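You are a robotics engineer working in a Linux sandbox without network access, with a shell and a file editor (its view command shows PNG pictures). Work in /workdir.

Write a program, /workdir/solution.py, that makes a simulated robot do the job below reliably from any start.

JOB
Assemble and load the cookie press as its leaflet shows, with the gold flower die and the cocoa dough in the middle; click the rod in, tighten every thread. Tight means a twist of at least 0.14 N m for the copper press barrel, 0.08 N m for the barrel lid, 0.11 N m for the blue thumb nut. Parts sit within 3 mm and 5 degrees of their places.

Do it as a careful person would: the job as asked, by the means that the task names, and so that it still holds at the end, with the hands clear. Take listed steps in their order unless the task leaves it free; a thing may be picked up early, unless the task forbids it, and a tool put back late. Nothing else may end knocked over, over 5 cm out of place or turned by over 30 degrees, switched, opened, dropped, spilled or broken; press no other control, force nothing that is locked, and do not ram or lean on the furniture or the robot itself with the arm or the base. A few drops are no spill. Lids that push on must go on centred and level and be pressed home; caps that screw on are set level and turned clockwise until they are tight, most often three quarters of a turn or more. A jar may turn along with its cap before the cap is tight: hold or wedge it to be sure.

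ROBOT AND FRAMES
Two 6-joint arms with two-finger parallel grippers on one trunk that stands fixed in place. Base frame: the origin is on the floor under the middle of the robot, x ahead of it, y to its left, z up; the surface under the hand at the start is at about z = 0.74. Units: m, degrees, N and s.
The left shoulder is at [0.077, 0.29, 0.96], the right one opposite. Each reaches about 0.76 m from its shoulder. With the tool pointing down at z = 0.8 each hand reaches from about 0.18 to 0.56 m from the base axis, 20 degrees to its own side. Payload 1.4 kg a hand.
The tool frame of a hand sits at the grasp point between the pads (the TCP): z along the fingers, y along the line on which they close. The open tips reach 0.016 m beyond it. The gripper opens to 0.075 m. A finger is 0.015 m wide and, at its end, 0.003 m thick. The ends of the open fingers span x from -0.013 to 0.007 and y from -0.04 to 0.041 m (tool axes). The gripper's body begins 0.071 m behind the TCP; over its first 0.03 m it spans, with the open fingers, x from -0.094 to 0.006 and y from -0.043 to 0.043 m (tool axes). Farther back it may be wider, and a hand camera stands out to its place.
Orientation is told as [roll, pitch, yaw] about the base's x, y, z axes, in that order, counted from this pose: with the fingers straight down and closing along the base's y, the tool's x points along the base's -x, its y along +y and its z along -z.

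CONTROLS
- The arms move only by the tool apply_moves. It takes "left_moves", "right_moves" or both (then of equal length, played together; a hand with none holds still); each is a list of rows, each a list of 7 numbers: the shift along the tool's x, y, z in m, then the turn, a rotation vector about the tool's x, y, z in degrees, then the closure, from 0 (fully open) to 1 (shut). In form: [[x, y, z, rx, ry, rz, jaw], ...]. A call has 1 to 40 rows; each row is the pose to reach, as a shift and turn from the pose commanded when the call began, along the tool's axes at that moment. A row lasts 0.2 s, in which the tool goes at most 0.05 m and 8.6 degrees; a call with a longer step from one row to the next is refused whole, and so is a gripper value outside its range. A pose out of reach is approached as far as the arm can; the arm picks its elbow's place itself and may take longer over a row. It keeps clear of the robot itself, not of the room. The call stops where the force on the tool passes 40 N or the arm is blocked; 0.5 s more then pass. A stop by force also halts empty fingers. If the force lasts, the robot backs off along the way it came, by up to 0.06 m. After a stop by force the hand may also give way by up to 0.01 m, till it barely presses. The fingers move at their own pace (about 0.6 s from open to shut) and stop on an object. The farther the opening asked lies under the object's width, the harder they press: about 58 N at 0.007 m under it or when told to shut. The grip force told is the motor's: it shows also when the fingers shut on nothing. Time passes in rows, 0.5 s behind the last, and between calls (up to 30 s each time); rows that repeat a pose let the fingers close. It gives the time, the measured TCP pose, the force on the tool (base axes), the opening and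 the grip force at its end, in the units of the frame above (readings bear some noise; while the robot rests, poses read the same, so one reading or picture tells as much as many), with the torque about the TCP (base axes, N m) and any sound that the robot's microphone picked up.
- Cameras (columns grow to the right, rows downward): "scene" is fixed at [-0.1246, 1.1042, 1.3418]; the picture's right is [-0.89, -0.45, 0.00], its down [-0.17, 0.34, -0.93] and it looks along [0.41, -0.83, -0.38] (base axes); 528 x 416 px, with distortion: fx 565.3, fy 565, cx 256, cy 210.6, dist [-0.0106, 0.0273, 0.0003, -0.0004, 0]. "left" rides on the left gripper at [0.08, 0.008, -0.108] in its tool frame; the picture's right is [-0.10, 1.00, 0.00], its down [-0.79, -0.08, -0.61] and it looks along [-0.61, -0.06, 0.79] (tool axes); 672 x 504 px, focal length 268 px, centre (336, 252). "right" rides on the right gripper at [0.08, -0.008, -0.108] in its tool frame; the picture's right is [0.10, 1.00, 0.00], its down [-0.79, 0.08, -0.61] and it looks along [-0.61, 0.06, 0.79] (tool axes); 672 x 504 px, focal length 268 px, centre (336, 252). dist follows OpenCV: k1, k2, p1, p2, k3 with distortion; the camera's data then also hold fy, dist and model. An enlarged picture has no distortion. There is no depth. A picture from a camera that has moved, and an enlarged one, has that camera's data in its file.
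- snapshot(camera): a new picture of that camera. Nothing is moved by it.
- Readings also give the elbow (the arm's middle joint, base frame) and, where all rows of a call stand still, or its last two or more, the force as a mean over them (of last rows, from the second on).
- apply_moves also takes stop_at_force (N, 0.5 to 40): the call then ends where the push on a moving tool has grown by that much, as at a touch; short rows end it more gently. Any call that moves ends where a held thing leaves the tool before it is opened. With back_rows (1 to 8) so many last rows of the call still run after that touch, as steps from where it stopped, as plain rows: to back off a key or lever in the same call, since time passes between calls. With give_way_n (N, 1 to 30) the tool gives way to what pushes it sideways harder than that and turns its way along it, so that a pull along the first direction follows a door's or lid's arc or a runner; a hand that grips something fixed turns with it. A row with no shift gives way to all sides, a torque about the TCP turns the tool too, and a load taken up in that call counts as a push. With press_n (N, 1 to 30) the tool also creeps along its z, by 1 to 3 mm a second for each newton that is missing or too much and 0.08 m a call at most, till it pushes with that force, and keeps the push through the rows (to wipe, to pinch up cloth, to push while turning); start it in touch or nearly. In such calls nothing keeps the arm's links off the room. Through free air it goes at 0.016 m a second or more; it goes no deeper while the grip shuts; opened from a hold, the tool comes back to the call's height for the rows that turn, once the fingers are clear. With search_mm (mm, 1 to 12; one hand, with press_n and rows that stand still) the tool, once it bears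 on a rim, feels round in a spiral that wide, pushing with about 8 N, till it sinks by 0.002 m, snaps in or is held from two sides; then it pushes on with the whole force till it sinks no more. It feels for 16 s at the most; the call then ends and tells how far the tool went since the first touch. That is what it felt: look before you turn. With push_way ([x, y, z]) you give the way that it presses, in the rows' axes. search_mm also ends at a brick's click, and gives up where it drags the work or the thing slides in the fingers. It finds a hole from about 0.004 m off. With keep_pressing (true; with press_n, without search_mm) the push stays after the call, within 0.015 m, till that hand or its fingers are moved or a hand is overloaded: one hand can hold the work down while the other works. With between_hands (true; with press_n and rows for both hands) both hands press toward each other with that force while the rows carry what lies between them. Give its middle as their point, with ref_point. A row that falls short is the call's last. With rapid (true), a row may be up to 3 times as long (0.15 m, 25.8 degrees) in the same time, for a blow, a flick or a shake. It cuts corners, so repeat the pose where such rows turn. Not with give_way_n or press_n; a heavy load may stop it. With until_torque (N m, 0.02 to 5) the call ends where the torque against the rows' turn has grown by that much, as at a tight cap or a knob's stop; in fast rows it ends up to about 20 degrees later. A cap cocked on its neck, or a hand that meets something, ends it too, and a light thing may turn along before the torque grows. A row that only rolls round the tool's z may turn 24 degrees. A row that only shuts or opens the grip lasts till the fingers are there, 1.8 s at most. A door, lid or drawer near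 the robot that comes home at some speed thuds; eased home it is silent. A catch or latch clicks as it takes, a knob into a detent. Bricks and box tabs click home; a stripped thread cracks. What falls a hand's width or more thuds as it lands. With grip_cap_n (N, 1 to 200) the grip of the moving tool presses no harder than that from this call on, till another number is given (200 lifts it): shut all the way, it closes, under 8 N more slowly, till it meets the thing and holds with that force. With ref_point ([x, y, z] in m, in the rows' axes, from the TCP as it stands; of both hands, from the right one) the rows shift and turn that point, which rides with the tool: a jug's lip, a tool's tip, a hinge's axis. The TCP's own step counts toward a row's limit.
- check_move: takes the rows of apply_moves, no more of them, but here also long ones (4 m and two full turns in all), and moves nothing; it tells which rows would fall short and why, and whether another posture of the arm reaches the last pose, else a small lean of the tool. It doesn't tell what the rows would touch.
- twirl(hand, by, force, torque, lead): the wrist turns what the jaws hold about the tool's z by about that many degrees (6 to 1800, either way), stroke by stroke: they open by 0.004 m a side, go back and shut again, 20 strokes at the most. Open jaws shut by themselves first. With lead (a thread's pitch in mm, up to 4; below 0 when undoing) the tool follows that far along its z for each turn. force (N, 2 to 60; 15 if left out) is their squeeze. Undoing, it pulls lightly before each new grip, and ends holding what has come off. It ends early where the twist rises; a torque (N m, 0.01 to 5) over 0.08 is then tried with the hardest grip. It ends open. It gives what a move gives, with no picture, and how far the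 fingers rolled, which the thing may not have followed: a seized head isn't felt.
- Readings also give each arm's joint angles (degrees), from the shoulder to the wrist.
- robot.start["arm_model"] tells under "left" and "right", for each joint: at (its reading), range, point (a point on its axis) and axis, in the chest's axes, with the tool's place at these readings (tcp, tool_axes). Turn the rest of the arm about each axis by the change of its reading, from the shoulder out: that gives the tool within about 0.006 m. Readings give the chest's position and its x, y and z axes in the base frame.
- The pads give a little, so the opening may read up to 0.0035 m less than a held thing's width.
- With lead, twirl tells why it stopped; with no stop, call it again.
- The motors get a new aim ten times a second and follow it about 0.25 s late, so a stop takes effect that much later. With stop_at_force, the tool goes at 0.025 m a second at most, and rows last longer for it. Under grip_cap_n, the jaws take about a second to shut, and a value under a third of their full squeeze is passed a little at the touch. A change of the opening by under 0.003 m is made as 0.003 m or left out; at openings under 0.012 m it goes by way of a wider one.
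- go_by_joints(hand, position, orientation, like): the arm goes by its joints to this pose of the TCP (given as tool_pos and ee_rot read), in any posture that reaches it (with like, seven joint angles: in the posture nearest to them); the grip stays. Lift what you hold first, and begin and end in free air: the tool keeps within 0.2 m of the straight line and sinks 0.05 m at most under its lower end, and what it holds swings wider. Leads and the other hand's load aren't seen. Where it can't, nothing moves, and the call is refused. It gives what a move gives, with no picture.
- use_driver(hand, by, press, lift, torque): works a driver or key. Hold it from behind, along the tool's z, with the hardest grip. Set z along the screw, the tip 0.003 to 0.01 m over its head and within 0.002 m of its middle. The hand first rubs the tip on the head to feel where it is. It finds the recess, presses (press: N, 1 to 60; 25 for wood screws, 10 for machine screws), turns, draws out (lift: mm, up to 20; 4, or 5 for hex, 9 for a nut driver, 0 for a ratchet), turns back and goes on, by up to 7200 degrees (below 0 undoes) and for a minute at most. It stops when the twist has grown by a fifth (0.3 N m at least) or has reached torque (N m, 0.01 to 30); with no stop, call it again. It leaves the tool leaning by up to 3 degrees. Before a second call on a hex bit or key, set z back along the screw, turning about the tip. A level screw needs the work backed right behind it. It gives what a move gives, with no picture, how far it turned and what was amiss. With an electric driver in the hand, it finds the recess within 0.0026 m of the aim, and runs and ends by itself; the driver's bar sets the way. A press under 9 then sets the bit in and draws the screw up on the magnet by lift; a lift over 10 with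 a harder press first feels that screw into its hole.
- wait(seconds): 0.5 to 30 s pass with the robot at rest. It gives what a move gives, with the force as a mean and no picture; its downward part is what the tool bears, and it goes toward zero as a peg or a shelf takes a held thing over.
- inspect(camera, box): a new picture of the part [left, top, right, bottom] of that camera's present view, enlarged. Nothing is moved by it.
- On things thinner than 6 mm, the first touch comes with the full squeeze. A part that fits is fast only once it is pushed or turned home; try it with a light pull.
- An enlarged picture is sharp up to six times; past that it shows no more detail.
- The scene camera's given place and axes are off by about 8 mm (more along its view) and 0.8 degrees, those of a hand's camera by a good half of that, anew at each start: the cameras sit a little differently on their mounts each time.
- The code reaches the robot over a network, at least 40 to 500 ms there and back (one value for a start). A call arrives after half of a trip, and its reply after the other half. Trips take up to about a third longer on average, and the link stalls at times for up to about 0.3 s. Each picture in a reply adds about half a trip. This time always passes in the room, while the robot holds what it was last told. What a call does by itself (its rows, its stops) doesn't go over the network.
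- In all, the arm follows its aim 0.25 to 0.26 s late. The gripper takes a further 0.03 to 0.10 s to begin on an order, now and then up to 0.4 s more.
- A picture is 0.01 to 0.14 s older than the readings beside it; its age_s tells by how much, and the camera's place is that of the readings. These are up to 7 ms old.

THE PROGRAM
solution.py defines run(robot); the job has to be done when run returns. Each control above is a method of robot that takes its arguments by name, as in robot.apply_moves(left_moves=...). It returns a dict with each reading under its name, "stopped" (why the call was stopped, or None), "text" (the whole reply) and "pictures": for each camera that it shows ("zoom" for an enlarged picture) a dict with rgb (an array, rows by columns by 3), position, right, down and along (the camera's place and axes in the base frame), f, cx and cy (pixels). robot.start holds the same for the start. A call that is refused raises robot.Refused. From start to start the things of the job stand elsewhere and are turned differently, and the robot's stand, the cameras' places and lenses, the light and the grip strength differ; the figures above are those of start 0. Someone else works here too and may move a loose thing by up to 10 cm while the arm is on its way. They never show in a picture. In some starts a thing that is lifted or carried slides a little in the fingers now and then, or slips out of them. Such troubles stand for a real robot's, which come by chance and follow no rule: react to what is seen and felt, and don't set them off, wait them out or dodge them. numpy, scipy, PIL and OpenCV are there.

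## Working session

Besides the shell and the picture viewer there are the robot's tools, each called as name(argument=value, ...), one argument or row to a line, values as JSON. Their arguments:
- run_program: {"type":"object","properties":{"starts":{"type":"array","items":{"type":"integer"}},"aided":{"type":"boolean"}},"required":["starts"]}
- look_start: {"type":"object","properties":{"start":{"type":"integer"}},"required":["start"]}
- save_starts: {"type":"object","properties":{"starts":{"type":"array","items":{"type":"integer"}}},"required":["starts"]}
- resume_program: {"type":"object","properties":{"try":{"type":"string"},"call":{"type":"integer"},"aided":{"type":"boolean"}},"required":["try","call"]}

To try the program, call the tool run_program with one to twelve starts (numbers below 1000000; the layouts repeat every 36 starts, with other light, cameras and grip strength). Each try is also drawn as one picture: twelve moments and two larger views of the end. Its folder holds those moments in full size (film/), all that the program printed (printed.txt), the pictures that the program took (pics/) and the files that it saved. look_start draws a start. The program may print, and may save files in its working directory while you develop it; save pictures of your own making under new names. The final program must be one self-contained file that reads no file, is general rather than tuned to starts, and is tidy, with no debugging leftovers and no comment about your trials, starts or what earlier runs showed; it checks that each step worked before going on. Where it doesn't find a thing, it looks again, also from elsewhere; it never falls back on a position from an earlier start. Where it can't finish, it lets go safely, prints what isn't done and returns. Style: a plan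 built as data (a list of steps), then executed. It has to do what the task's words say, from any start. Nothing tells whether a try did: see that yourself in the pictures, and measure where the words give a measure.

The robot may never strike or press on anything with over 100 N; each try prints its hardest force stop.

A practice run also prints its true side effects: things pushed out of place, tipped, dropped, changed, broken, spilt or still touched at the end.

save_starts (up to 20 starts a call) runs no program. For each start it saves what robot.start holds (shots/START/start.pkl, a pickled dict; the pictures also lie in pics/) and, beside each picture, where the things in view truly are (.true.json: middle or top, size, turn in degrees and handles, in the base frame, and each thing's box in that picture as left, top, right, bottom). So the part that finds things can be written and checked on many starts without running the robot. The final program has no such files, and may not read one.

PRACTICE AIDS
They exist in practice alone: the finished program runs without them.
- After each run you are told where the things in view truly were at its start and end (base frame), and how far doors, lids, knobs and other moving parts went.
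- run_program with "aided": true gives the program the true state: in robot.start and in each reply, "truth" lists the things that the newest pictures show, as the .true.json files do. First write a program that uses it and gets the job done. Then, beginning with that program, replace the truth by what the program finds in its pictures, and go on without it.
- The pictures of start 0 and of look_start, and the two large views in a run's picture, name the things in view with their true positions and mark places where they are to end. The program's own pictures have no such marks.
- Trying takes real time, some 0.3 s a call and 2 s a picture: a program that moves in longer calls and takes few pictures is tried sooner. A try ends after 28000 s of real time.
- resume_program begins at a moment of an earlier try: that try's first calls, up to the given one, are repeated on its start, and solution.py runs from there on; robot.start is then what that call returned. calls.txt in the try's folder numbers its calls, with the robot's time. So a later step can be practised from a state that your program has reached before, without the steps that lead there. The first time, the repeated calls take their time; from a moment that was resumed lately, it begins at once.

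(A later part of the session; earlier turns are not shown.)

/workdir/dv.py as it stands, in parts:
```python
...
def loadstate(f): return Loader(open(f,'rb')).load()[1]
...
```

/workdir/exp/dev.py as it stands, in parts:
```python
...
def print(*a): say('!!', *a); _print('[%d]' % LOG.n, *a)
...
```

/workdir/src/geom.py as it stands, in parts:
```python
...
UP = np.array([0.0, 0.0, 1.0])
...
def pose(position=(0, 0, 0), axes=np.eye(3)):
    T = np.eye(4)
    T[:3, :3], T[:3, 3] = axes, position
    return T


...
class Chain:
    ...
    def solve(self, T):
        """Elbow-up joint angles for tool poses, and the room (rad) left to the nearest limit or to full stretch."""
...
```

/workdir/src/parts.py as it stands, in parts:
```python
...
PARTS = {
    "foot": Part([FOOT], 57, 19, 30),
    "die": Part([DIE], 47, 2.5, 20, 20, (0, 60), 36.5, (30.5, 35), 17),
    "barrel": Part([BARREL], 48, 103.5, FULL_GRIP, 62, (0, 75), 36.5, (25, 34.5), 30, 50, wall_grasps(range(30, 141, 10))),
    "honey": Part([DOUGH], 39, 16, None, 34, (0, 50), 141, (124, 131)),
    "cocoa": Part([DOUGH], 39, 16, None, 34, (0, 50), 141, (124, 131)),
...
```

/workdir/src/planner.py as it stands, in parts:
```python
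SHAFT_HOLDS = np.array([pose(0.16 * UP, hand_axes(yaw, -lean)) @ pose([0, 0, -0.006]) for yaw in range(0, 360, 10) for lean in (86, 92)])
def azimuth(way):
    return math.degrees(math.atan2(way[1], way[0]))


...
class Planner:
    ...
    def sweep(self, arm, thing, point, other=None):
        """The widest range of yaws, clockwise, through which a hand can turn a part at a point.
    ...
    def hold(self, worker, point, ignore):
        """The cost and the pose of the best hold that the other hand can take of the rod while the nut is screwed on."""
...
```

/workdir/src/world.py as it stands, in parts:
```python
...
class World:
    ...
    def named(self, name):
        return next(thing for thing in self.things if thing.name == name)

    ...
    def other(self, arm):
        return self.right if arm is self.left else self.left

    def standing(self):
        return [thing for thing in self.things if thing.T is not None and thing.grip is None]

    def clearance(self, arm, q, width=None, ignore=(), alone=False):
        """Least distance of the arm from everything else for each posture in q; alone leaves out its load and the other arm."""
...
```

```bash
cd /workdir && cat src/world.py src/eyes.py; cat exp/full.py dv.py tr.sh
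```

```text
LIFTS = np.radians([(0, -8, 0, 4, 0, 0), (0, -8, -8, 12, 0, 0), (0, -18, 0, 6, 0, 0), (0, -18, -14, 20, 0, 0), (0, -30, 0, 5, 0, 0),
                    (0, -30, -20, 20, 0, 0), (0, -45, -10, 10, 0, 0)])


class Thing:
    """Something on the table: a list of (shape, pose) pairs and the pose T of the whole."""

    def __init__(self, name, T=None, shapes=None):
        self.name, self.T = name, T
        self.body = [(shape, np.eye(4)) for shape in shapes or SHAPES[name]]
        self.grip, self.screwed = None, 0.0

    def solids(self, T=None):
        T = self.T if T is None else T
        return [(shape, T @ at) for shape, at in self.body]

    def corners(self, T=None):
        return np.vstack([apply(at, shape.corners) for shape, at in self.solids(T)])

    def middle(self, T=None):
        corners = self.corners(T)
        return (corners.min(0) + corners.max(0)) / 2

    def distance(self, points):
        return np.min([shape.distance(apply(inv(at), points)) for shape, at in self.solids()], 0)


class World:
    """What the robot knows of the table, and moves that keep clear of it."""

    def __init__(self, robot):
        self.robot = robot
        self.left, self.right = self.arms = [Arm(robot, "left"), Arm(robot, "right")]
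        self.things, self.pressed = [], []
        self.shelf = Thing("shelf", np.eye(4))
        self.table = None

    def named(self, name):
        return next(thing for thing in self.things if thing.name == name)

    def heard(self, sound):
        return any(sound in arm.heard for arm in self.arms)

    def on_press(self, point, within=0.03):
        return bool(self.pressed) and np.linalg.norm((point - self.pressed[0].T[:3, 3])[:2]) < within

    def top(self):
        """How high the press reaches."""
        return max(thing.corners()[:, 2].max() for thing in self.pressed)

    def move(self, thing, T):
        """Note a thing's new pose; the foot takes along what is built on it."""
        for rider in self.pressed[1:] if thing.name == "foot" else []:
            rider.T = T @ inv(thing.T) @ rider.T
        thing.T = T

    def inside(self, points):
        """How far the points lie within the table's outline."""
        return -(points[..., :2] @ self.table[:, :2].T + self.table[:, 2]).max(-1)

    def ground(self, thing, point):
        """The height above the table at which a thing would stand at a point."""
        for bed in self.standing():
            if bed.name in BEDS.get(thing.name, ()) and bed.distance(np.r_[point[:2], TABLE + 0.002]) < 0:
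                return BEDS[thing.name][bed.name]
        return 0.0

    def other(self, arm):
        return self.right if arm is self.left else self.left

    def standing(self):
        return [thing for thing in self.things if thing.T is not None and thing.grip is None]

    def clearance(self, arm, q, width=None, ignore=(), alone=False):
        """Least distance of the arm from everything else for each posture in q; alone leaves out its load and the other arm."""
        centres, radii = arm.balls(q, width)
        guard = np.r_[radii[:-9] + 0.02, radii[-9] + 0.002]
        room = np.minimum((centres[..., 2] - radii - TABLE + 0.006).min(-1), (self.shelf.distance(centres[..., :-8, :]) - guard).min(-1))
        if not alone:
            room = np.minimum(room, self.apart(arm, q, width, self.other(arm).q) - 0.005)
        if arm.held and not alone:
            tool = arm.chain.forward(q)
            corners = np.einsum("...ij,nj->...ni", tool[..., :3, :3], arm.held.corners(arm.held.grip)) + tool[..., None, :3, 3]
            room = np.minimum(room, corners[..., 2].min(-1) - TABLE + 0.01)
            centres, radii = np.concatenate([centres, corners], -2), np.r_[radii, np.zeros(corners.shape[-2])]
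        for thing in self.standing():
            corners = thing.corners()
            near = np.all((centres > corners.min(0) - 0.08) & (centres < corners.max(0) + 0.08), -1)
            if thing not in ignore and near.any():
                distance = np.full(near.shape, 0.08)
                distance[near] = thing.distance(centres[near])
                room = np.minimum(room, (distance - radii).min(-1))
        return room

    def apart(self, arm, q, width, others):
        """Least distance of the arm from the other one, whose joint angles are given."""
        (mine, radii), (theirs, sizes) = arm.balls(q, width), self.other(arm).balls(others)
        distance = np.linalg.norm(mine[..., radii > 0.003, None, :] - theirs[sizes > 0.003], axis=-1)
        return (distance - radii[radii > 0.003, None] - sizes[sizes > 0.003]).min((-1, -2))

    def ways_up(self, arm, q):
        """Joint paths that lift the hand from a posture, the lowest first: straight up, or by raising the arm."""
        ways = [np.array([q, np.clip(q + lift, arm.chain.low + 0.03, arm.chain.high - 0.03)]) for lift in LIFTS]
        path, room = arm.chain.solve(np.array([shifted(arm.chain.forward(q), height * UP) for height in np.arange(1, 9) * 0.03]))
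        ways += [np.vstack([q, path[:count]]) for count in (2, 4, 6, 8) if room[:count].min() > 0.03]
        return [q[None]] + sorted(ways, key=lambda way: arm.chain.forward(way[-1])[2, 3])

    def travel(self, arm, goal, speed=0.035):
        """Go to a pose by the joints, rising over whatever is in the way."""
        end, room = arm.chain.solve(goal)
        if room < -0.02:
            raise Trouble(f"the {arm.side} arm cannot reach there")
        ends = self.clearance(arm, np.array([arm.q, end]))
        ups, downs = self.ways_up(arm, arm.q), self.ways_up(arm, end)
        best = np.inf, None
        for a, b in sorted(np.ndindex(len(ups), len(downs)), key=lambda ab: (max(ab), sum(ab))):
            via = np.vstack([ups[a], downs[b][::-1]])
            path = np.vstack([np.linspace(p, n, int(np.abs(n - p).max() / 0.035) + 2)[1:] for p, n in zip(via, via[1:])])
            at = arm.chain.forward(path)[:, :3, 3]
            gone = np.cumsum(np.linalg.norm(np.diff(at, axis=0, prepend=[arm.tool[:3, 3]]), axis=1))
            wanted = np.minimum(np.minimum(ends[0] + 0.15 * gone, ends[1] + 0.15 * (gone[-1] - gone)) - 0.002, 0.022)
            clear = self.clearance(arm, path)
            if clear.min() > min(*ends, 0.006) - 0.003 and (wanted - clear).max() < best[0]:
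                best = (wanted - clear).max(), path
            if best[0] <= 0:
                break
        if best[1] is None:
            raise Trouble(f"the {arm.side} arm has no free way")
        if arm.adrift and ends[0] > 0.012:
            arm.regain_aim()
        arm.follow(best[1], speed if best[0] < 0.008 else speed / 2)
        arm.expect_free()
        if arm.adrift and ends[1] > 0.012:
            arm.regain_aim()
            arm.follow([end], speed)

    def park(self, arm):
        goal = pose(arm.base + 0.25 * heading(25 * arm.sign) + 0.98 * UP, hand_axes(25 * arm.sign))
        if gap(arm.tool, goal)[0] > 0.03:
            self.travel(arm, goal)

    def covers(self, picture, thing):
        """Solids that may hide a part of the thing, in the camera's frame."""
        back = inv(picture.T)
        pixels = picture.project(apply(back, thing.corners(self.pose_of(thing))))
        found = list(picture.hand)
        for other in self.things:
            if other is not thing and other.T is not None:
                for shape, T in other.solids(back @ self.pose_of(other)):
                    theirs = picture.project(apply(T, shape.corners))
                    if np.all(theirs.max(0) > pixels.min(0) - 8) and np.all(theirs.min(0) < pixels.max(0) + 8):
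                        found.append((shape, T))
        other = self.other(picture.arm)
        return found + [(shape, back @ T) for shape, T in other.hand_solids() + self.shelf.solids()]

    def pose_of(self, thing):
        for arm in self.arms:
            if arm.held is thing:
                thing.T = arm.tool @ thing.grip
        return thing.T

    def find(self, picture, thing, spread, axes=np.eye(3), guess=None, count=3):
        """Fit a thing near where it should be; spread is along and about the axes. The fit's T is in the base frame."""
        guess = self.pose_of(thing) if guess is None else guess
        back = inv(picture.T)
        fit = locate(picture, thing.body, back @ guess, back @ pose(thing.middle(guess), axes), spread,
                     self.covers(picture, thing), count)
        if fit:
            fit.T = picture.T @ fit.T
        return fit

    def calibrate(self, sightings, pictures):
        """Joint offsets, the arms' stands and the things' places from sightings: (picture, thing, its middle in the camera's frame)."""
        things = list({id(thing): thing for _, thing, _ in sightings}.values())
        which = np.array([things.index(thing) for _, thing, _ in sightings])
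        side = np.array([self.arms.index(picture.arm) for picture, _, _ in sightings])
        readings = np.array([picture.reading for picture, _, _ in sightings])
        seen = np.array([point for _, _, point in sightings])
        middles = np.array([thing.middle() for thing in things])
        sizes = np.array([np.ptp(thing.corners(), axis=0).max() for thing in things])[which]
        far = np.linalg.norm(seen, axis=1)
        doubt = np.tile([0.035] * 6 + [0.003] * 3 + [0.006] * 2 + [0.004] * 3, 2)

        def errors(x):
            places = middles + np.c_[x[28:].reshape(-1, 2), np.zeros(len(things))]
            miss = np.zeros(seen.shape)
            for k, arm in enumerate(self.arms):
                offsets, chain, mount = arm.corrected(x[14 * k:14 * k + 14])
                T = chain.forward(readings[side == k] + offsets) @ mount
                miss[side == k] = np.einsum("nji,nj->ni", T[:, :3, :3], places[which[side == k]] - T[:, :3, 3]) - seen[side == k]
            deep = np.sum(miss * seen, 1) / far
            across = (miss - deep[:, None] * seen / far[:, None]) / (0.0005 + 0.002 * far[:, None])
            return np.r_[across.ravel(), deep / (0.001 + 0.0015 * far ** 2 / sizes)], x[:28] / doubt

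        x = np.r_[self.left.errors, self.right.errors, np.zeros(2 * len(things))]
        for scale in (20, 5, 2, 1.5):
            weights = 1 / np.sqrt(1 + (errors(x)[0] / scale) ** 2)
            x = optimize.least_squares(lambda x: np.concatenate([e * w for e, w in zip(errors(x), (weights, 1))]), x,
                                       x_scale=0.01, max_nfev=8).x
        for arm, found in zip(self.arms, x[:28].reshape(2, 14)):
            arm.errors = found
            arm.offsets, arm.chain, arm.mount = arm.corrected(found)
        for thing, shift in zip(things, x[28:].reshape(-1, 2)):
            thing.T = shifted(thing.T, [*shift, 0])
        for picture in pictures:
            picture.arm.place(picture)


SURVEY = {
    "left": [(2, 14, 76, 71, 101, -87), (60, -7, 109, 74, 119, -69), (13, 2, 91, 80, 92, -13), (12, 23, 65, 81, 83, -13),
             (38, -6, 85, 81, 98, 21), (-3, 8, 88, 77, 81, 34), (22, -10, 101, 81, 87, 39), (40, 11, 85, 80, 94, 73),
             (3, 20, 61, 80, 74, 83), (10, 46, 58, 76, 90, 55), (45, 45, 58, 76, 100, -40), (-11, 45, 60, 80, 75, -80)],
    "right": [(45, 1, 101, 51, 112, -82), (62, 8, 82, 64, 114, -80), (20, 11, 72, 78, 87, -47), (37, 20, 69, 76, 88, -16),
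              (41, 37, 41, 81, 76, 37), (34, 28, 60, 81, 66, 50), (39, 18, 76, 79, 80, 50), (13, 9, 88, 70, 60, 53),
              (58, 20, 66, 74, 90, 54), (35, 46, 58, 76, 90, 55), (57, 45, 58, 76, 100, -40), (22, 45, 60, 80, 75, -80)],
}
FROM_AFAR = np.array([0.003, 0.003, 0.0015, 0.01, 0.01, 0.12])
DIE_SEATS = [pose([x, 0, 0.02]) for x in (-0.08, 0, 0.08)]


class Eyes:
    """Finding the things on the table."""

    def __init__(self, world):
        self.world = world

    def look_round(self, arm, postures):
        pictures = []
        self.world.park(self.world.other(arm))
        for q in np.radians(postures):
            if not arm.held:
                arm.open_on_the_way(0.075)
            if self.world.clearance(arm, q[None])[0] > 0.03:
                self.world.travel(arm, arm.chain.forward(q))
                pictures.append(arm.picture())
        return pictures

    def landmark(self, thing, pictures):
        """Sightings of a thing in pictures whose poses are still some degrees off: those on which most of them agree."""
        found = []
        for picture in pictures:
            for T, score in patches([picture], LOOKS[thing.name], 2):
                way = T[:3, 3] - picture.T[:3, 3]
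                side = unit(np.cross(way, UP))
                thing.T = T
                fit = self.world.find(picture, thing, [0.004, 0.004, 0.06 * np.linalg.norm(way), 0.04, 0.04, 0.04],
                                      np.array([side, np.cross(unit(way), side), unit(way)]).T, count=2)
                if fit and fit.support > 0.55:
                    found.append((picture, fit, score * (fit.support - 0.5)))
        thing.T = None
        if not found:
            return []
        places = np.array([fit.T[:2, 3] for _, fit, _ in found])
        near = spatial.distance.cdist(places, places) < 0.045
        agreed = near[np.argmax(near @ [weight for _, _, weight in found])]
        thing.T = pose([*np.median(places[agreed], 0), TABLE])
        return [(picture, thing, apply(inv(picture.T), thing.middle(fit.T))) for (picture, fit, _), ok in zip(found, agreed) if ok]

    def fits(self, thing, T, pictures, count):
        """Fits of a thing, put at T, in the pictures that show that place best."""
        i, j = np.rint((T[:2, 3] - GRID[0, 0]) / CELL).astype(int).clip(8, np.array(GRID.shape[:2]) - 9)
        weights = [from_above(picture, 0.012)[1][i - 8:i + 9, j - 8:j + 9].min() for picture in pictures]
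        thing.T = T
        found = [(pictures[k], self.world.find(pictures[k], thing, FROM_AFAR, count=1))
                 for k in np.argsort(weights)[::-1][:count] if weights[k] > 0]
        return [(picture, fit) for picture, fit in found if fit]

    def search(self, thing, pictures, near=None):
        """Find a thing by its colour and check it by its edges; near is a place and a distance to keep to."""
        look, before = LOOKS[thing.name], thing.T
        taken = [other for other in self.world.standing() if other is not thing and other.name not in BEDS.get(thing.name, ())
                 and not (thing.name == "foot" and other in self.world.pressed)]
        best = 0.55, None
        for T, score in patches(pictures, look, 10, near):
            if any(other.distance(T[:3, 3] + look.height * UP) < 0.004 for other in taken):
                continue
            for lie in look.lies:
                guess = shifted(T @ lie, self.world.ground(thing, T[:3, 3]) * UP)
                found = [fit for _, fit in self.fits(thing, guess, pictures, 5)]
                merit = np.mean([fit.merit for fit in found] or 0) + 0.2 * score
                if merit > best[0]:
                    turn = np.median([rotvec(fit.T[:3, :3] @ guess[:3, :3].T)[2] for fit in found])
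                    shift = np.median([thing.middle(fit.T) for fit in found], 0) - thing.middle(guess)
                    best = merit, shifted(turned(guess, turn * UP, thing.middle(guess)), shift * [1, 1, 0])
            if best[0] > 0.88:
                break
        thing.T = before
        if best[1] is not None:
            self.world.move(thing, best[1])
        return best[1] is not None

    def look_for(self, thing):
        """Find a thing again, from those postures first that look at where it was."""
        last, pictures = thing.middle(), []

        def askance(arm, posture):
            seen = apply(inv(arm.chain.forward(np.radians(posture)) @ arm.mount), last)
            return np.linalg.norm(seen[:2]) / max(seen[2], 0.01) + 4 * np.linalg.norm(seen)

        views = {arm: sorted(SURVEY[arm.side], key=lambda posture: askance(arm, posture)) for arm in self.world.arms}
        first, second = sorted(views, key=lambda arm: (bool(arm.held), askance(arm, views[arm][0])))
        for arm, postures, near in ((first, views[first][:4], (last, 0.14)), (first, views[first][4:], (last, 0.25)),
                                    (second, views[second], None)):
            pictures += self.look_round(arm, postures)
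            if pictures and self.search(thing, pictures, near):
                return True
        return False

    def take_stock(self, pictures):
        """Calibrate the arms and find everything in the pictures. Gives the names of what is missing."""
        world = self.world
        world.things = [Thing(name) for name in ("foot", "lid", "nut")]
        sightings = [sighting for thing in world.things for sighting in self.landmark(thing, pictures)]
        if len(sightings) < 8:
            return ["foot"]
        world.calibrate(sightings, pictures)
        world.things, missing = [], []
        for name in ("die holder", "plate", "cocoa", "honey", "honey", "foot", "lid", "nut", "barrel", "rod holder", "handle", "piston"):
            thing = Thing(name)
            if name == "die holder":
                thing.body += [(DIE, seat) for seat in DIE_SEATS]
            bed = [other for other in world.things if other.name in BEDS.get(name, ())]
            if not self.search(thing, pictures, (bed[0].T[:3, 3], 0.075) if bed else None):
                missing.append(name)
                continue
            world.things.append(thing)
            if name == "die holder":
                self.sort_dies(thing, pictures)
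            if name == "rod holder":
                world.things.append(Thing("rod", shifted(thing.T, 0.008 * UP)))
        marks = [thing for thing in world.things if thing.name not in ("rod", "barrel", "plate", "die holder")]
        world.calibrate([(picture, thing, apply(inv(picture.T), thing.middle(fit.T))) for thing in marks
                         for picture, fit in self.fits(thing, thing.T, pictures, 24) if fit.support > 0.55], pictures)
        for thing in world.things:
            if thing.name in ("barrel", "plate", "die holder"):
                self.search(thing, pictures, (thing.middle(), 0.03))
        if not missing:
            world.named("rod").T[:2, 3] = world.named("rod holder").T[:2, 3]
        self.map_table(pictures)
        return missing

    def sort_dies(self, holder, pictures):
        gold = colour_map(pictures, LOOKS["die"].height, LOOKS["die"].colour)[0]
        seats = [holder.T @ seat for seat in DIE_SEATS]
        seats.sort(key=lambda T: -gold[np.linalg.norm(GRID - T[:2, 3], axis=-1) < 0.02].mean())
        holder.body = holder.body[:1]
        self.world.things += [Thing(name, T) for name, T in zip(("die", "other die", "other die"), seats)]

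    def map_table(self, pictures):
        """The table's outline, and blocks for whatever else stands on it: a large one is the leaflet, leaning back."""
        share, weight = colour_map(pictures, 0.0, bare)
        free = cv2.morphologyEx(np.uint8(share > 0.5), cv2.MORPH_OPEN, np.ones((5, 5)))
        labels, _ = ndimage.label(free)
        top = labels == np.argmax(np.bincount(labels[labels > 0]))
        self.world.table = spatial.ConvexHull(GRID[top]).equations
        known = np.zeros(top.shape, np.uint8)
        for thing in self.world.things:
            cv2.fillConvexPoly(known, cv2.convexHull(np.int32((thing.corners()[:, :2] - GRID[0, 0]) / CELL)[:, ::-1].copy()), 1)
        rest = (share < 0.3) & (weight > 0.05) & (self.world.inside(GRID) > 0.006) & (cv2.dilate(known, np.ones((7, 7))) == 0)
        labels, count = ndimage.label(cv2.morphologyEx(np.uint8(rest), cv2.MORPH_OPEN, np.ones((9, 9))))
        for cells in (GRID[labels == k + 1] for k in range(count)):
            plan = cells[spatial.ConvexHull(cells).vertices] * 1000
            height = 265 if np.ptp(cells[:, 1]) > 0.25 and len(cells) * CELL ** 2 > 0.025 else 45
            corners = np.vstack([np.c_[plan, np.zeros(len(plan))], np.c_[plan + [0.55 * height, 0], np.full(len(plan), height)]])
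            self.world.things.append(Thing("clutter", pose(TABLE * UP), [Block(corners)]))
def run(robot):
    dev_run(robot)
import sys,json,pickle,glob,os,time
for _m in open('/workdir/src/ORDER').read().split(): exec(compile(open(f'/workdir/src/{_m}.py').read(),f'/workdir/src/{_m}.py','exec'))
_s=open('/workdir/exp/dev.py').read(); exec(_s[_s.index('NAMES ='):_s.index('def tell_truth')]); exec(_s[_s.index('def draw'):_s.index('_find =')])
from PIL import Image
np.set_printoptions(precision=2,suppress=True,linewidth=200)
def picdata(f):
    d=json.load(open(f[:-4]+'.json')); d['rgb']=np.array(Image.open(f).convert('RGB')); return d
def loadpic(f):
    d=picdata(f); p=Picture(d); p.T=camera_pose(d); p.name=f
    return p
def loadlog(run):
    L=[]; f=open(run+'/log.pkl','rb')
    while True:
        try: L.append(pickle.load(f))
        except EOFError: return L
class Fake:
    def __init__(s,run):
        s.L=loadlog(run); s.start=dict(s.L[0][3]); s.start['pictures']={h:picdata(f'{run}/pics/000_{h}.png') for h in ('left','right')}
def savemont(imgs,out='v/a.png',cols=3,scale=1):
    if scale!=1: imgs=[cv2.resize(i,None,fx=scale,fy=scale,interpolation=cv2.INTER_AREA) for i in imgs]
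    h=max(i.shape[0] for i in imgs); w=max(i.shape[1] for i in imgs); rows=(len(imgs)+cols-1)//cols
    M=np.zeros((h*rows,w*cols,3),np.uint8)
    for k,i in enumerate(imgs): M[(k//cols)*h:(k//cols)*h+i.shape[0],(k%cols)*w:(k%cols)*w+i.shape[1]]=i
    Image.fromarray(M).save(out)
class Loader(pickle.Unpickler):
    def persistent_load(self, p):
        return None if p[0] in('robot','none') else PARTS[p[1]] if p[0] == 'part' else globals()[p[1]]
def loadstate(f): return Loader(open(f,'rb')).load()[1]
def picfiles(run,L):
    fs=sorted([f for f in glob.glob(run+'/pics/*.png') if not os.path.basename(f).startswith('000')],key=lambda f:int(os.path.basename(f).split('_')[0]))
    return dict(zip([x[0] for x in L if x[1] in('inspect','snapshot')],fs))
#!/bin/bash
# tr.sh run [from] [to] [f]
awk -v a=${2:-0} -v b=${3:-99999} -v f=${4:-0} '{n=substr($1,2,length($1)-2)+0} n>=a && n<=b && (f || $2!="find") && $3!="state"' runs/$1/trace.txt | sed 's/  */ /g; s/\[ /[/g; s/ \]/]/g' | cut -c1-170
```

```bash
cd /workdir && cat exp/dev.py; cat mk.py dry.py; ls runs/071_start13 runs/072_start22 | head -80; cat src/shapes.py src/sight.py
```

```text
import pickle, time, base64, zlib, os
np.set_printoptions(precision=2, suppress=True, linewidth=200)
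class Logged:
    def __init__(self, robot):
        self._r = robot; self.Refused = robot.Refused; self.start = robot.start
        self._f = open('log.pkl', 'wb'); self.n = 0; self.t = 0; self.truth = robot.start.get('truth')
        self._put('start', {}, robot.start)
    def _put(self, name, kw, r):
        r = dict(r); r['pictures'] = {k: {a: b for a, b in v.items() if a != 'rgb'} for k, v in (r.get('pictures') or {}).items()}
        pickle.dump((self.n, name, kw, r), self._f); self._f.flush()
    def note(self, tag, data):
        pickle.dump((self.n, 'note', tag, data), self._f); self._f.flush()
    def __getattr__(self, name):
        f = getattr(self._r, name)
        def call(**kw):
            t0 = time.time(); r = f(**kw); r['real'] = time.time() - t0; self.n += 1; self.t = r.get('t', self.t); self._put(name, kw, r); [say('  HEARD', l) for l in r['text'].splitlines() if 'heard' in l]; r['stopped'] and say('  STOPPED', r['stopped']); self.truth = r.get('truth', self.truth); return r
        return call
def say(*a):
    with open('trace.txt', 'a') as f: _print('[%d]' % LOG.n, *a, file=f)
_print = print
def print(*a): say('!!', *a); _print('[%d]' % LOG.n, *a)
NAMES = {'cookie press foot': 'foot', 'flower die': 'die', 'star die': 'other die', 'ribbon die': 'other die', 'honey dough round': 'honey',
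         'cocoa dough round': 'cocoa', 'press piston': 'piston', 'press handle': 'handle', 'copper press barrel': 'barrel', 'piston rod': 'rod',
         'barrel lid': 'lid', 'blue thumb nut': 'nut', 'dough plate': 'plate', 'rod holder': 'rod holder', 'die holder': 'die holder'}
def true_things(truth):
    out = []; had = set()
    for t in truth:
        n = NAMES.get(t['name']); key = (t['name'], tuple(t['centre']))
        if not n or key in had: continue
        had.add(key)
        th = Thing(n); c = np.array(t['centre']); R = rot(UP * math.radians(t['yaw']))
        if n == 'barrel':
            R = R @ rot(UP * math.pi) @ rot([0, math.radians(88.5), 0]); th.T = pose([c[0], c[1], 0.7652] - 0.056 * R[:, 2], R)
        else:
            z = {'die': .76, 'other die': .76, 'honey': .7437, 'cocoa': .7437, 'rod': .748}.get(n, .74)
            th.T = pose([c[0], c[1], z], R @ rot(UP * math.pi / 2) if n == 'die holder' else R)
        out.append(th)
    return out
def tell_truth(*names):
    LOG.snapshot(camera='scene')
    for t in LOG.truth or []:
        if NAMES.get(t['name']) in names: say('   true', NAMES[t['name']], t['centre'], 'yaw', t['yaw'], 'tilt', t.get('tilt'), t.get('foot_top_z'))
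def draw(pic, solids, covers=(), img=None, col=(255, 0, 255)):
    img = pic.rgb.copy() if img is None else img
    o, P, t, g = visible_edges(pic, solids, covers, spacing=6)
    if len(o):
        for x, y in edge_pixels(pic, [T for _, T in solids], o, P, t)[0]: cv2.circle(img, (int(x * 16), int(y * 16)), 14, col, -1, cv2.LINE_AA, 4)
    return img
_find = World.find
def find(self, picture, thing, spread, *a, **kw):
    guess = kw.get('guess'); guess = self.pose_of(thing) if guess is None else guess
    fit = _find(self, picture, thing, spread, *a, **kw)
    if not hasattr(picture, 'n'): picture.n = LOG.n
    LOG.note('find', dict(n=picture.n, name=thing.name, C=picture.T, guess=guess, T=fit and fit.T, support=fit and fit.support, tool=picture.arm.tool, side=picture.arm.side, width=picture.arm.width, spread=spread))
    if fit and picture.zoom > 1.05:
        picture.drawn = draw(picture, thing.solids(inv(picture.T) @ fit.T), self.covers(picture, thing), getattr(picture, 'drawn', None), (0, 255, 0) if thing.grip is not None else (255, 0, 255))
        cv2.imwrite('fit_%03d.jpg' % picture.n, picture.drawn[..., ::-1])
        if VERBOSE: say('  find', thing.name, 'sup %.2f seen %.0f' % (fit.support, fit.seen * 1000), 'shift', (thing.middle(fit.T) - thing.middle(guess)) * 1000, 'turn', np.degrees(rotvec(fit.T[:3, :3] @ guess[:3, :3].T)))
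    return fit
World.find = find
VERBOSE = True
class Saver(pickle.Pickler):
    def persistent_id(self, o):
        if isinstance(o, Logged): return ('robot',)
        if isinstance(o, (Turned, Block, Part)) :
            for k, v in globals().items():
                if v is o: return ('global', k)
            for k, v in PARTS.items():
                if v is o: return ('part', k)
        if isinstance(o, Picture): return ('none',)
        if isinstance(o, type) and globals().get(o.__name__) is o and o.__module__ == World.__module__: return ('global', o.__name__)
class Loader(pickle.Unpickler):
    def persistent_load(self, p):
        return LOG if p[0] == 'robot' else None if p[0] == 'none' else PARTS[p[1]] if p[0] == 'part' else globals()[p[1]]
def save_state(job, tag):
    with open('state_%s.pkl' % tag, 'wb') as f: Saver(f, 2).dump((LOG.n, job))
    say('== state', tag, 't %.0f real %.0f s' % (LOG.t, time.time() - T0))
def load_state():
    import io
    n, job = Loader(io.BytesIO(zlib.decompress(base64.b64decode(STATE)))).load(); LOG.n = n
    return job
def begin(robot):
    global LOG, T0
    LOG = Logged(robot); T0 = time.time()
    return LOG
_send = Arm.send
def send(self, aims, **options):
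    before = self.reading, self.aim, self.adrift
    _send(self, aims, **options)
    LOG.note('send', dict(side=self.side, q0=before[0], aim0=before[1], adrift=before[2], aims=aims, q1=self.reading, options=options, force=self.force, torque=self.torque, held=self.held and self.held.name))
Arm.send = send

def traced(cls, name, show):
    f = getattr(cls, name)
    def g(self, *a, **kw):
        r = f(self, *a, **kw)
        say(' ', name, *show(self, r, *a, **kw)); return r
    setattr(cls, name, g)
traced(Hands, 'take', lambda s, r, thing, move: (thing.name, move.arm.side, 'cost %.1f lean %.0f' % (move.cost, tilt(move.start @ move.grasp @ pose(axes=FINGERS_DOWN))), 'w %.1f f %.1f' % (move.arm.width * 1000, move.arm.squeeze),
       'grip err', (inv(thing.grip) @ inv(move.grasp))[:3, 3] * 1000, np.degrees(rotvec((inv(thing.grip) @ inv(move.grasp))[:3, :3]))))
traced(Hands, 'lower', lambda s, r, arm, start, end, step: ('from %.1f to %.1f reached %.1f' % tuple((z - TABLE) * 1000 for z in (start[2, 3], end[2, 3], r)), 'off', (arm.held.T - end)[:2, 3] * 1000, 'tilt %.1f' % tilt(arm.held.T), 'F', arm.force))
traced(Hands, 'twist', lambda s, r, arm, thing, grip, angles, push, limit: (thing.name, 'asked %.0f screwed %.0f' % (angles[-1], thing.screwed), 'result', r, 'tq', arm.torque, 'F', arm.force, 'w %.1f' % (arm.width * 1000)))
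traced(Job, 'in_place', lambda s, r, thing, arm=None: (thing.name, r, (inv(s.foot.T) @ thing.T)[:3, 3] * 1000, 'tilt %.1f' % tilt(inv(s.foot.T) @ thing.T)))
traced(Planner, 'choose_site', lambda s, r: (r[0].side, s.site, [t.name for t in r[1]]))
traced(Job, 'read_square', lambda s, r, arm, rod: ('yaw %.1f' % (azimuth(rod.T[:3, 0]) % 90),))
traced(Job, 'level', lambda s, r, arm, thing: (thing.name, '%.1f' % (r * 1000), 'tilt %.1f' % tilt(thing.T)))
traced(Arm, 'flick', lambda s, r, depth, lower: ('aim z %.1f' % ((apply(s.chain.forward(s.aim + s.offsets), PALM_POINT)[2] - TABLE - 0.215) * 1000),))
def dev_run(robot, first=0, last=len(PLAN)):
    import traceback
    robot = begin(robot)
    job = load_state() if STATE else Job(robot)
    for count, (action, name) in list(enumerate(PLAN))[first:last]:
        try:
            say('== step', count, action, name)
            job.do(action, name)
            save_state(job, '%02d' % (count + 1))
        except (Trouble, robot.Refused):
            say(traceback.format_exc())
            job.give_up()
            print('Not done from', action, name)
            return job
        except Exception:
            print(traceback.format_exc()[-900:])
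            return job
    print('done t %.0f real %.0f' % (LOG.t, time.time() - T0))
    return job
import sys,base64,zlib
# mk.py exp/file.py [state.pkl]
src=''.join(open(f'/workdir/src/{m}.py').read() for m in open('/workdir/src/ORDER').read().split())
if len(sys.argv)>1:
    src+=open('/workdir/exp/dev.py').read()
    src+='STATE = %r\n'%(base64.b64encode(zlib.compress(open(sys.argv[2],'rb').read())) if len(sys.argv)>2 else None)
    src+=open(sys.argv[1]).read()
compile(src,'solution.py','exec')
open('/workdir/solution.py','w').write(src)
from dv import *
from t24 import truth
import traceback
class Dry:
    class Refused(Exception): pass
    def __init__(s):
        s.start=Fake('runs/059_start1').start; s.n=0; s.t=0; s.q={}; s.cart={}; s.aim={}; s.w={'left':.075,'right':.075}; s.f={'left':0,'right':0}; s.low=(1,); s.step=None
    def bind(s,job):
        s.job=job
        for a in job.world.arms: s.q[a.side]=s.aim[a.side]=a.reading.copy()
    def reply(s,text='',tq=0):
        r={'stopped':None,'text':text}; s.n+=1; s.t+=0.7
        for a in s.job.world.arms:
            T=a.told.forward(s.q[a.side])
            for k,v in dict(tool_pos=T[:3,3],ee_rot=rpy(T[:3,:3]),width=s.w[a.side],grasp_force=s.f[a.side],ft_force=[0,0,0],torque=[0,0,tq]).items(): r[a.side+'_'+k]=v
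        return r
    def wait(s,seconds): return s.reply(tq=s.tq)
    def apply_moves(s,left_moves=None,right_moves=None,**kw):
        side='left' if left_moves else 'right'; rows=np.array(left_moves or right_moves); a=getattr(s.job.world,side); T=s.cart.setdefault(side,a.told.forward(s.aim[side])); s.t+=0.2*len(rows); s.cart[side]=T@pose(rows[-1,:3],rot(np.radians(rows[-1,3:6])))
        for r in rows:
            s.aim[side],room=a.told.solve(T@pose(r[:3],rot(np.radians(r[3:6]))))
            if room<-0.04 and s.low!=s.step: s.low=s.step; print('   out of range',s.step,'%.2f'%room,np.degrees(s.aim[side]).round(),[f.name for f in traceback.extract_stack()][1:-2])
            s.q[side]=np.clip(s.q[side],s.aim[side]-FRICTION,s.aim[side]+FRICTION)
        if 'grip_cap_n' in kw: s.q[side]=s.aim[side].copy()
        w=0.0751*(1-rows[-1,6]); want=getattr(s,'want',0)
        s.w[side],s.f[side]=(max(w,want-0.001),3) if w<want and (w==0 or want>0.035 and w>want-.004) else (w,0)
        if w==0 and a.anchored: s.w[side]=0.009
        s.tq=0.3 if s.step and s.step[0]=='screw' and s.job.world.named(s.step[1]).screwed>360*THREADS[s.step[1]].turns-65 else 0
        return s.reply('heard: snap' if s.step and s.step[0]=='click' and kw.get('rapid') else '',s.tq)
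def layout(W,s):
    cal=pickle.load(open(f'cal/{s if 1<=s<=12 else 4}.pkl','rb')); W.table=cal['table']
    if 1<=s<=12: W.things=[Thing(n,T) for n,T in cal['things'] if n!='clutter']+[Thing('clutter',pose(TABLE*UP),[Block(c*1000)]) for c in cal['clutter']]
    else:
        W.things=true_things(truth(s)); names=[t.name for t in W.things]
        if 'rod holder' not in names: W.things.append(Thing('rod holder',shifted(W.named('rod').T,-0.008*UP)))
        if 'rod' not in names: W.things.append(Thing('rod',shifted(W.named('rod holder').T,0.008*UP)))
        x=min(min(t.corners()[:,0].min() for t in W.things)-0.02,np.mean([t.middle()[0] for t in W.things])-0.195)
        W.table=spatial.ConvexHull([(x,-.27),(x,.6),(.85,.6),(.85,-.27)]).equations
Hands.close_up=lambda s,*a: None
def _spot(s,arm,thing,*a,**k): s.world.robot.t+=0.3
Hands.spot=_spot; Hands.feel=lambda s,arm: None; Job.read_square=lambda *a: None
Job.level=lambda s,arm,thing: -thing.screwed/360*THREADS[thing.name].pitch
_shut=Hands.shut
def shut(s,arm,thing,force): s.world.robot.want=PARTS[thing.name].width; return _shut(s,arm,thing,force)
Hands.shut=shut
_take=Hands.take
def take(s,thing,move):
    OUT.append('%s:%s%.0f/%.0f'%(thing.name[:3],move.arm.side[0].upper(),tilt(move.start@move.grasp@pose(axes=FINGERS_DOWN)),move.cost)); return _take(s,thing,move)
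Hands.take=take
_sw=Planner.sweep
def sweep(s,*a):
    r=_sw(s,*a)
    if s.world.robot.step[0]=='screw': OUT.append('<%d>'%(5*len(r)))
    return r
Planner.sweep=sweep
for s in map(int,sys.argv[1:] if __name__=='__main__' else []):
    r=Dry(); job=Job(r); r.bind(job); layout(job.world,s); OUT=[]; t0=time.time()
    try:
        for r.step in PLAN[1:]:
            job.part=None; getattr(job,r.step[0])(r.step[1])
            if len(sys.argv)==2: OUT.append('[%d %.0f]'%(r.n,r.t))
            if r.step[0]=='stand': OUT.append('%s@%.2f,%.2f'%(job.worker.side[0],*job.planner.site[:2]))
        err=''
    except Exception as e:
        err='FAIL %s %r %s'%(r.step,e,[f'{f.name}:{f.lineno}' for f in traceback.extract_tb(e.__traceback__)][1:])
    print(s,'%.0fs'%(time.time()-t0),r.n,'%.0f'%r.t,' '.join(OUT),err,flush=True)
runs/071_start13:
calls.txt
film
film.png
fit_052.jpg
fit_057.jpg
fit_061.jpg
fit_063.jpg
fit_072.jpg
fit_074.jpg
fit_076.jpg
fit_080.jpg
fit_082.jpg
fit_083.jpg
fit_086.jpg
fit_095.jpg
fit_096.jpg
fit_097.jpg
fit_099.jpg
fit_103.jpg
fit_109.jpg
fit_111.jpg
fit_112.jpg
fit_114.jpg
fit_126.jpg
fit_127.jpg
fit_129.jpg
fit_130.jpg
fit_133.jpg
fit_149.jpg
fit_165.jpg
fit_180.jpg
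fit_197.jpg
fit_198.jpg
fit_200.jpg
fit_202.jpg
fit_209.jpg
fit_211.jpg
fit_212.jpg
fit_214.jpg
fit_230.jpg
fit_231.jpg
fit_233.jpg
fit_238.jpg
fit_246.jpg
fit_248.jpg
fit_249.jpg
fit_251.jpg
fit_264.jpg
fit_265.jpg
fit_267.jpg
fit_269.jpg
fit_276.jpg
fit_278.jpg
fit_279.jpg
fit_281.jpg
fit_295.jpg
fit_296.jpg
fit_298.jpg
fit_301.jpg
fit_307.jpg
fit_309.jpg
fit_310.jpg
fit_313.jpg
fit_329.jpg
fit_330.jpg
fit_332.jpg
fit_336.jpg
fit_341.jpg
fit_343.jpg
fit_344.jpg
fit_345.jpg
fit_347.jpg
fit_362.jpg
fit_363.jpg
fit_365.jpg
fit_366.jpg
fit_393.jpg
fit_397.jpg
fit_401.jpg


def rounded(length, width, radius):
    a = np.radians([0, 30, 60, 90])
    corner = np.array([length, width]) / 2 - radius + radius * np.stack([np.cos(a), np.sin(a)], 1)
    half = np.vstack([corner, corner[::-1] * [-1, 1]])
    return np.vstack([half, -half])


def rectangle(length, width):
    return np.array([(1, 1), (-1, 1), (-1, -1), (1, -1)]) * [length / 2, width / 2]


FOOT = Turned([(39, 0), (40, 0), (40, 3), (28.5, 15.6), (28.5, 32), (27.5, 33), (25.7, 33), (24.5, 31.5), (24.5, 17),
               (20, 17), (20, 13), (25, 13)], [1, 2, 5, 6, 9, 10], [2, 3])
DIE = Turned([(0, 0), (22.5, 0), (23.5, 1), (23.5, 6.8), (20.3, 6.8), (20.3, 1.9), (0, 1.9)], [2, 3, 4, 5], [2])
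BARREL = Turned([(22, 0), (23.2, 0), (23.7, 0.9), (23.7, 9), (24, 9.2), (24, 97.5), (26.5, 100), (24, 101), (24, 111.3),
                 (23.3, 112), (22, 112)], [0, 2, 6, 7, 9, 10], [4, 7])
DOUGH = Turned([(0, 0), (18, 0), (19.5, 1.6), (19.5, 25.2), (18.3, 28.6), (10, 29.7), (0, 30)], [], [2], soft=[1, 2, 3, 4])
PISTON = Turned([(0, 0), (19.5, 0), (20.5, 1.4), (20.5, 10), (19.5, 11), (9, 11), (9, 26), (6.35, 26), (5.3, 25), (5.3, 11),
                 (0, 11)], [2, 3, 4, 6, 7, 8], [2, 5])
SHAFT = Turned([(0, 0), (5, 0), (5, 71.9), (0, 71.9)], [1, 2], [1])
SQUARE = prism(rectangle(7.07, 7.07), 72, 82, uprights=True, floor=False)
STUD = Turned([(0, 82.1), (2.85, 82.1), (2.85, 84.5), (2.85, 92.5), (2, 94), (0, 94)], [4], [2, 3])
LID = Turned([(25, 0), (27, 0), (28.2, 1.5), (28.2, 12.8), (26.7, 15.4), (10.9, 15.4), (9.9, 22.3), (6.5, 22.3), (5.6, 21.3),
              (5.6, 12), (25, 12)], [4, 5, 6, 7, 8], [2], soft=[1, 2, 3])
HANDLE = prism(rounded(88, 20, 8), 0, 12, [rectangle(9, 9)])
NUT = Turned([(0, 0), (11.5, 0), (12.6, 1.5), (12.6, 12.7), (11.5, 14.7), (6, 16.8), (0, 17)], [], [2], soft=[1, 2, 3, 4, 5])
PLATE = Turned([(0, 0), (62, 0), (83, 8), (83, 11), (76, 11), (60, 3.7), (0, 3.7)], [3], [])
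ROD_HOLDER = prism(rectangle(56, 56), 0, 32, uprights=True)
DIE_HOLDER = prism(rectangle(236, 60), 0, 12, uprights=True)
SHELF = prism(rectangle(320, 920), 800, 850)


CELL = 0.003
GRID = np.dstack(np.meshgrid(np.arange(0.12, 0.9, CELL), np.arange(-0.42, 0.68, CELL), indexing="ij"))


def over(value, limit, softness=0.06):
    return 0.5 + 0.5 * np.tanh((value - limit) / softness)


def from_above(picture, height):
    """The picture laid on a level plane: colours (red/green, blue/green, brightness; logs, the table's taken off) and weights."""
    if height not in picture.maps:
        points = np.dstack([GRID, np.full(GRID.shape[:2], TABLE + height)])
        seen = apply(inv(picture.T), points)
        pixels = picture.project(seen)
        shown = picture.shows(pixels) & (seen[..., 2] > 0.03) & ~picture.hides(pixels)
        far = np.linalg.norm(seen, axis=-1)
        weight = shown * ((picture.T[2, 3] - TABLE) / far) ** 3 * 0.3 / far
        r, g, b = np.moveaxis(np.log(picture.sample(picture.smooth(), pixels) + 8), -1, 0)
        colour = np.dstack([r - g, b - g, (r + g + b) / 3])
        middle = shown & (np.abs(GRID - [0.43, 0.15]) < [0.17, 0.28]).all(-1)
        colour -= np.median(colour[middle], 0) if middle.sum() > 300 else np.nan
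        picture.maps[height] = np.float16(np.nan_to_num(colour)), np.float16(weight * np.isfinite(colour[..., 0]))
    return picture.maps[height]


def colour_map(pictures, height, test):
    """How far each cell passes a colour test, over all the pictures, and how well it was seen."""
    passed = weight = np.float32(0)
    for picture in pictures:
        colour, own = map(np.float32, from_above(picture, height))
        passed, weight = passed + test(*np.moveaxis(colour, -1, 0)) * own, weight + own
    return passed / (weight + 1e-3), weight


def patches(pictures, look, count, near=None):
    """Level poses (best first) at which a patch of the look's colour and size stands out from what is round it."""
    share, _ = colour_map(pictures, look.height, look.colour)
    length, width = look.size
    half = int((length / 2 + 0.02) / CELL)
    offsets = np.dstack(np.mgrid[-half:half + 1, -half:half + 1]) * CELL
    yaws = np.radians(np.arange(0, 180, 1 / length if length > width else 180))
    scores = []
    for yaw in yaws:
        along, across = np.moveaxis(np.abs(offsets @ rot(yaw * UP)[:2, :2]), -1, 0)
        out = np.hypot(np.maximum(along - (length - width) / 2, 0), across) - width / 2
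        inside, rim = out < -0.001, (out > 0.004) & (out < 0.016)
        scores.append(cv2.filter2D(share, -1, (inside / inside.sum() - look.apart * rim / rim.sum()).astype(np.float32)))
    best, way = np.max(scores, 0), np.argmax(scores, 0)
    if near is not None:
        best[np.linalg.norm(GRID - near[0][:2], axis=-1) > near[1]] = 0
    found = []
    while len(found) < count and best.max() > 0.15:
        at = np.unravel_index(best.argmax(), best.shape)
        found.append((pose([*GRID[at], TABLE], rot(yaws[way[at]] * UP)), best[at]))
        best[np.linalg.norm(GRID - GRID[at], axis=-1) < 0.4 * length + 0.01] = 0
    return found


class Look:
    """How a thing shows from above: a test of its colour, its size and the height it shows at (mm), and the ways it may lie."""

    def __init__(self, colour, size, height, lies=(np.eye(4),), apart=1.0):
        self.colour, self.lies, self.apart = colour, lies, apart
        self.size, self.height = np.array(size) / 1000, height / 1000


def blue(r, b, light):
    return over(b - r, 0.45)


def wooden(r, b, light):
    return over(r - b, 0.35) * over(-r, -0.36)


def bare(r, b, light):
    return over(-abs(r - b), -0.07, 0.02) * over(light, -0.7)


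def lying(radius, length, slope):
    """The two ways in which a round thing lies along x, with its own x down."""
    flat = pose([0, 0, radius], rot([0, math.radians(90 - slope), 0])) @ pose([0, 0, -length / 2])
    return flat, pose(axes=rot(math.pi * UP)) @ flat


LOOKS = {
    "foot": Look(blue, (80, 80), 12),
    "lid": Look(blue, (56, 56), 12),
    "nut": Look(blue, (27, 27), 12),
    "die holder": Look(lambda r, b, light: over(r - b, 0.12) / 2 + over(r - b, 0.35) / 2, (248, 60), 12),
    "die": Look(lambda r, b, light: over(-b - r, 0.3), (47, 47), 25),
    "plate": Look(lambda r, b, light: np.clip(0.4 + 2.5 * light + 2 * np.clip(r - b, -0.2, 0.2), -0.5, 1), (164, 164), 10),
    "cocoa": Look(lambda r, b, light: over(r, 0.19) * over(-light, 0.22, 0.1), (39, 39), 25),
    "honey": Look(lambda r, b, light: over(-b, 0.22) * over(light, -0.15, 0.1), (39, 39), 25),
    "barrel": Look(lambda r, b, light: over(r, 0.33) * over(-b, 0.22), (118, 50), 25, lying(0.0252, 0.112, 1.5)),
    "rod holder": Look(wooden, (62, 62), 25, spun(np.eye(4), (0, 30, 60))),
    "handle": Look(lambda r, b, light: over(r, 0.17) * over(-light, 0.05, 0.1), (88, 20), 12),
    "piston": Look(lambda r, b, light: np.clip(0.5 + 1.5 * light, -1, 1.5) * over(-abs(r - b), -0.2), (41, 41), 12),
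}
```

```bash
cd /workdir && ls runs/071_start13/state* runs/071_start15/state* | tail -32 | tr '\n' ' '; cat > t50.py <<'E'
from dv import *
for run in sys.argv[1:]:
  for st in ('02','12','13','14','15'):
    job=loadstate(f'runs/{run}/state_{st}.pkl'); W=job.world; P=job.planner
    rod=W.named('rod')
    print(run,st,'worker',job.worker.side,'site',P.site,'foot',job.foot.T[:3,3]*1000,'handle yaw %.0f'%azimuth(W.named('handle').T[:3,0]),'rod',azimuth(rod.T[:3,0]))
    if st<'13': ignore=[t for t in W.things if t.name in("barrel", "piston", "lid", "handle", "nut",'foot')]; pt=P.site if st=='02' else job.foot.T[:3,3]
    else: ignore=[job.foot,rod,W.named('piston')]; pt=job.foot.T[:3,3]
    print('   hold',P.hold(job.worker,pt,ignore)[0])
    if st=='15':
        holder=W.other(job.worker); tools=pose(pt)@SHAFT_HOLDS
        q,room=holder.chain.solve(np.stack([tools @ pose([0, 0, -back]) for back in (0, 0.02, 0.06)]))
        for k in np.flatnonzero(room.min(0)>-0.05):
            cl={t.name:W.clearance(holder,q[:,k],PARTS['rod'].opening,ignore=[o for o in W.things if o is not t],alone=True).min() for t in W.standing() if t not in ignore}
            m=min(cl,key=cl.get)
            print('   ',k//2*10,(86,92)[k%2],'room %.2f'%room[:,k].min(),m,'%.1f'%(cl[m]*1000),'strokes',len(P.sweep(job.worker,W.named('nut'),pt+PARTS['nut'].rest*UP,q[0,k])))
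E
python3 t50.py 071_start13 071_start15
```

```text
runs/071_start13/state_01.pkl runs/071_start13/state_02.pkl runs/071_start13/state_03.pkl runs/071_start13/state_04.pkl runs/071_start13/state_05.pkl runs/071_start13/state_06.pkl runs/071_start13/state_07.pkl runs/071_start13/state_08.pkl runs/071_start13/state_09.pkl runs/071_start13/state_10.pkl runs/071_start13/state_11.pkl runs/071_start13/state_12.pkl runs/071_start13/state_13.pkl runs/071_start13/state_14.pkl runs/071_start13/state_15.pkl runs/071_start15/state_01.pkl runs/071_start15/state_02.pkl runs/071_start15/state_03.pkl runs/071_start15/state_04.pkl runs/071_start15/state_05.pkl runs/071_start15/state_06.pkl runs/071_start15/state_07.pkl runs/071_start15/state_08.pkl runs/071_start15/state_09.pkl runs/071_start15/state_10.pkl runs/071_start15/state_11.pkl runs/071_start15/state_12.pkl runs/071_start15/state_13.pkl runs/071_start15/state_14.pkl runs/071_start15/state_15.pkl 071_start13 02 worker left site [0.32 0.35 0.74] foot [324.71 347.7  740.24] handle yaw 67 rod 70.39714446675158
   hold 2.6863472258321406
071_start13 12 worker left site [0.32 0.35 0.74] foot [322.92 344.65 740.71] handle yaw 67 rod 29.38740800526244
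   hold 3.5747872988075815
071_start13 13 worker left site [0.32 0.35 0.74] foot [322.35 343.66 740.98] handle yaw 67 rod 29.38786224747
   hold 2.663764603555437
071_start13 14 worker left site [0.32 0.35 0.74] foot [323.5  343.71 742.13] handle yaw 30 rod 29.416968318345532
   hold inf
071_start13 15 worker left site [0.32 0.35 0.74] foot [322.25 343.9  741.84] handle yaw 30 rod 28.66612530985518
   hold inf
    20 86 room 0.14 die holder -44.8 strokes 41
    20 92 room 0.18 die holder -38.7 strokes 46
    30 86 room 0.41 die holder -30.6 strokes 41
    30 92 room 0.45 die holder -33.0 strokes 44
    40 86 room 0.62 die holder -18.1 strokes 39
    40 92 room 0.49 die holder -14.3 strokes 42
    50 86 room 0.64 handle -3.5 strokes 37
    50 92 room 0.42 handle -4.8 strokes 40
    60 86 room 0.59 handle -3.5 strokes 35
    60 92 room 0.38 handle -4.7 strokes 38
    70 86 room 0.57 handle -2.4 strokes 33
    70 92 room 0.37 handle -1.7 strokes 36
    80 86 room 0.60 handle -2.4 strokes 31
    80 92 room 0.39 handle -0.2 strokes 34
    90 86 room 0.65 handle -2.4 strokes 29
    90 92 room 0.43 handle -0.3 strokes 32
    100 86 room 0.54 handle -1.5 strokes 27
    100 92 room 0.51 handle 1.2 strokes 30
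    110 86 room 0.31 handle 2.0 strokes 25
    110 92 room 0.34 handle 4.8 strokes 28
    120 86 room 0.01 handle 4.8 strokes 23
    120 92 room 0.04 handle 7.7 strokes 26
071_start15 02 worker left site [0.31 0.17 0.74] foot [312.64 168.41 742.71] handle yaw 15 rod 18.233116998798412
   hold 4.411242918901859
071_start15 12 worker left site [0.31 0.17 0.74] foot [313.86 164.89 740.54] handle yaw 15 rod 58.671202878768895
   hold 5.402131286701949
071_start15 13 worker left site [0.31 0.17 0.74] foot [312.45 166.18 740.7 ] handle yaw 15 rod 58.671036618274755
   hold 4.4013145673731495
071_start15 14 worker left site [0.31 0.17 0.74] foot [312.21 165.78 741.55] handle yaw -32 rod 58.34570760253917
   hold 5.832239768848144
071_start15 15 worker left site [0.31 0.17 0.74] foot [313.51 166.04 741.53] handle yaw -32 rod 56.49417664918811
   hold inf
    0 86 room 0.06 die holder -49.2 strokes 39
    10 86 room 0.22 die holder -49.2 strokes 37
    10 92 room 0.18 die holder -39.0 strokes 40
    20 86 room 0.42 die holder -49.2 strokes 35
    20 92 room 0.13 die holder -39.0 strokes 38
    30 86 room 0.36 die holder -39.4 strokes 33
    30 92 room 0.05 die holder -39.0 strokes 36
    40 86 room 0.26 die holder -20.1 strokes 31
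    40 92 room -0.02 die holder -23.1 strokes 34
    50 86 room 0.20 die holder -3.3 strokes 29
    60 86 room 0.17 handle 5.0 strokes 27
    70 86 room 0.18 handle 1.8 strokes 25
    80 86 room 0.22 handle -1.8 strokes 23
    90 86 room 0.30 handle -3.8 strokes 21
    90 92 room -0.00 handle -1.7 strokes 24
    100 86 room 0.41 handle -3.8 strokes 19
    100 92 room 0.05 handle -1.7 strokes 22
    110 86 room 0.27 handle -3.9 strokes 17
    110 92 room 0.08 handle -3.4 strokes 20
    120 86 room 0.09 handle -5.4 strokes 15
```

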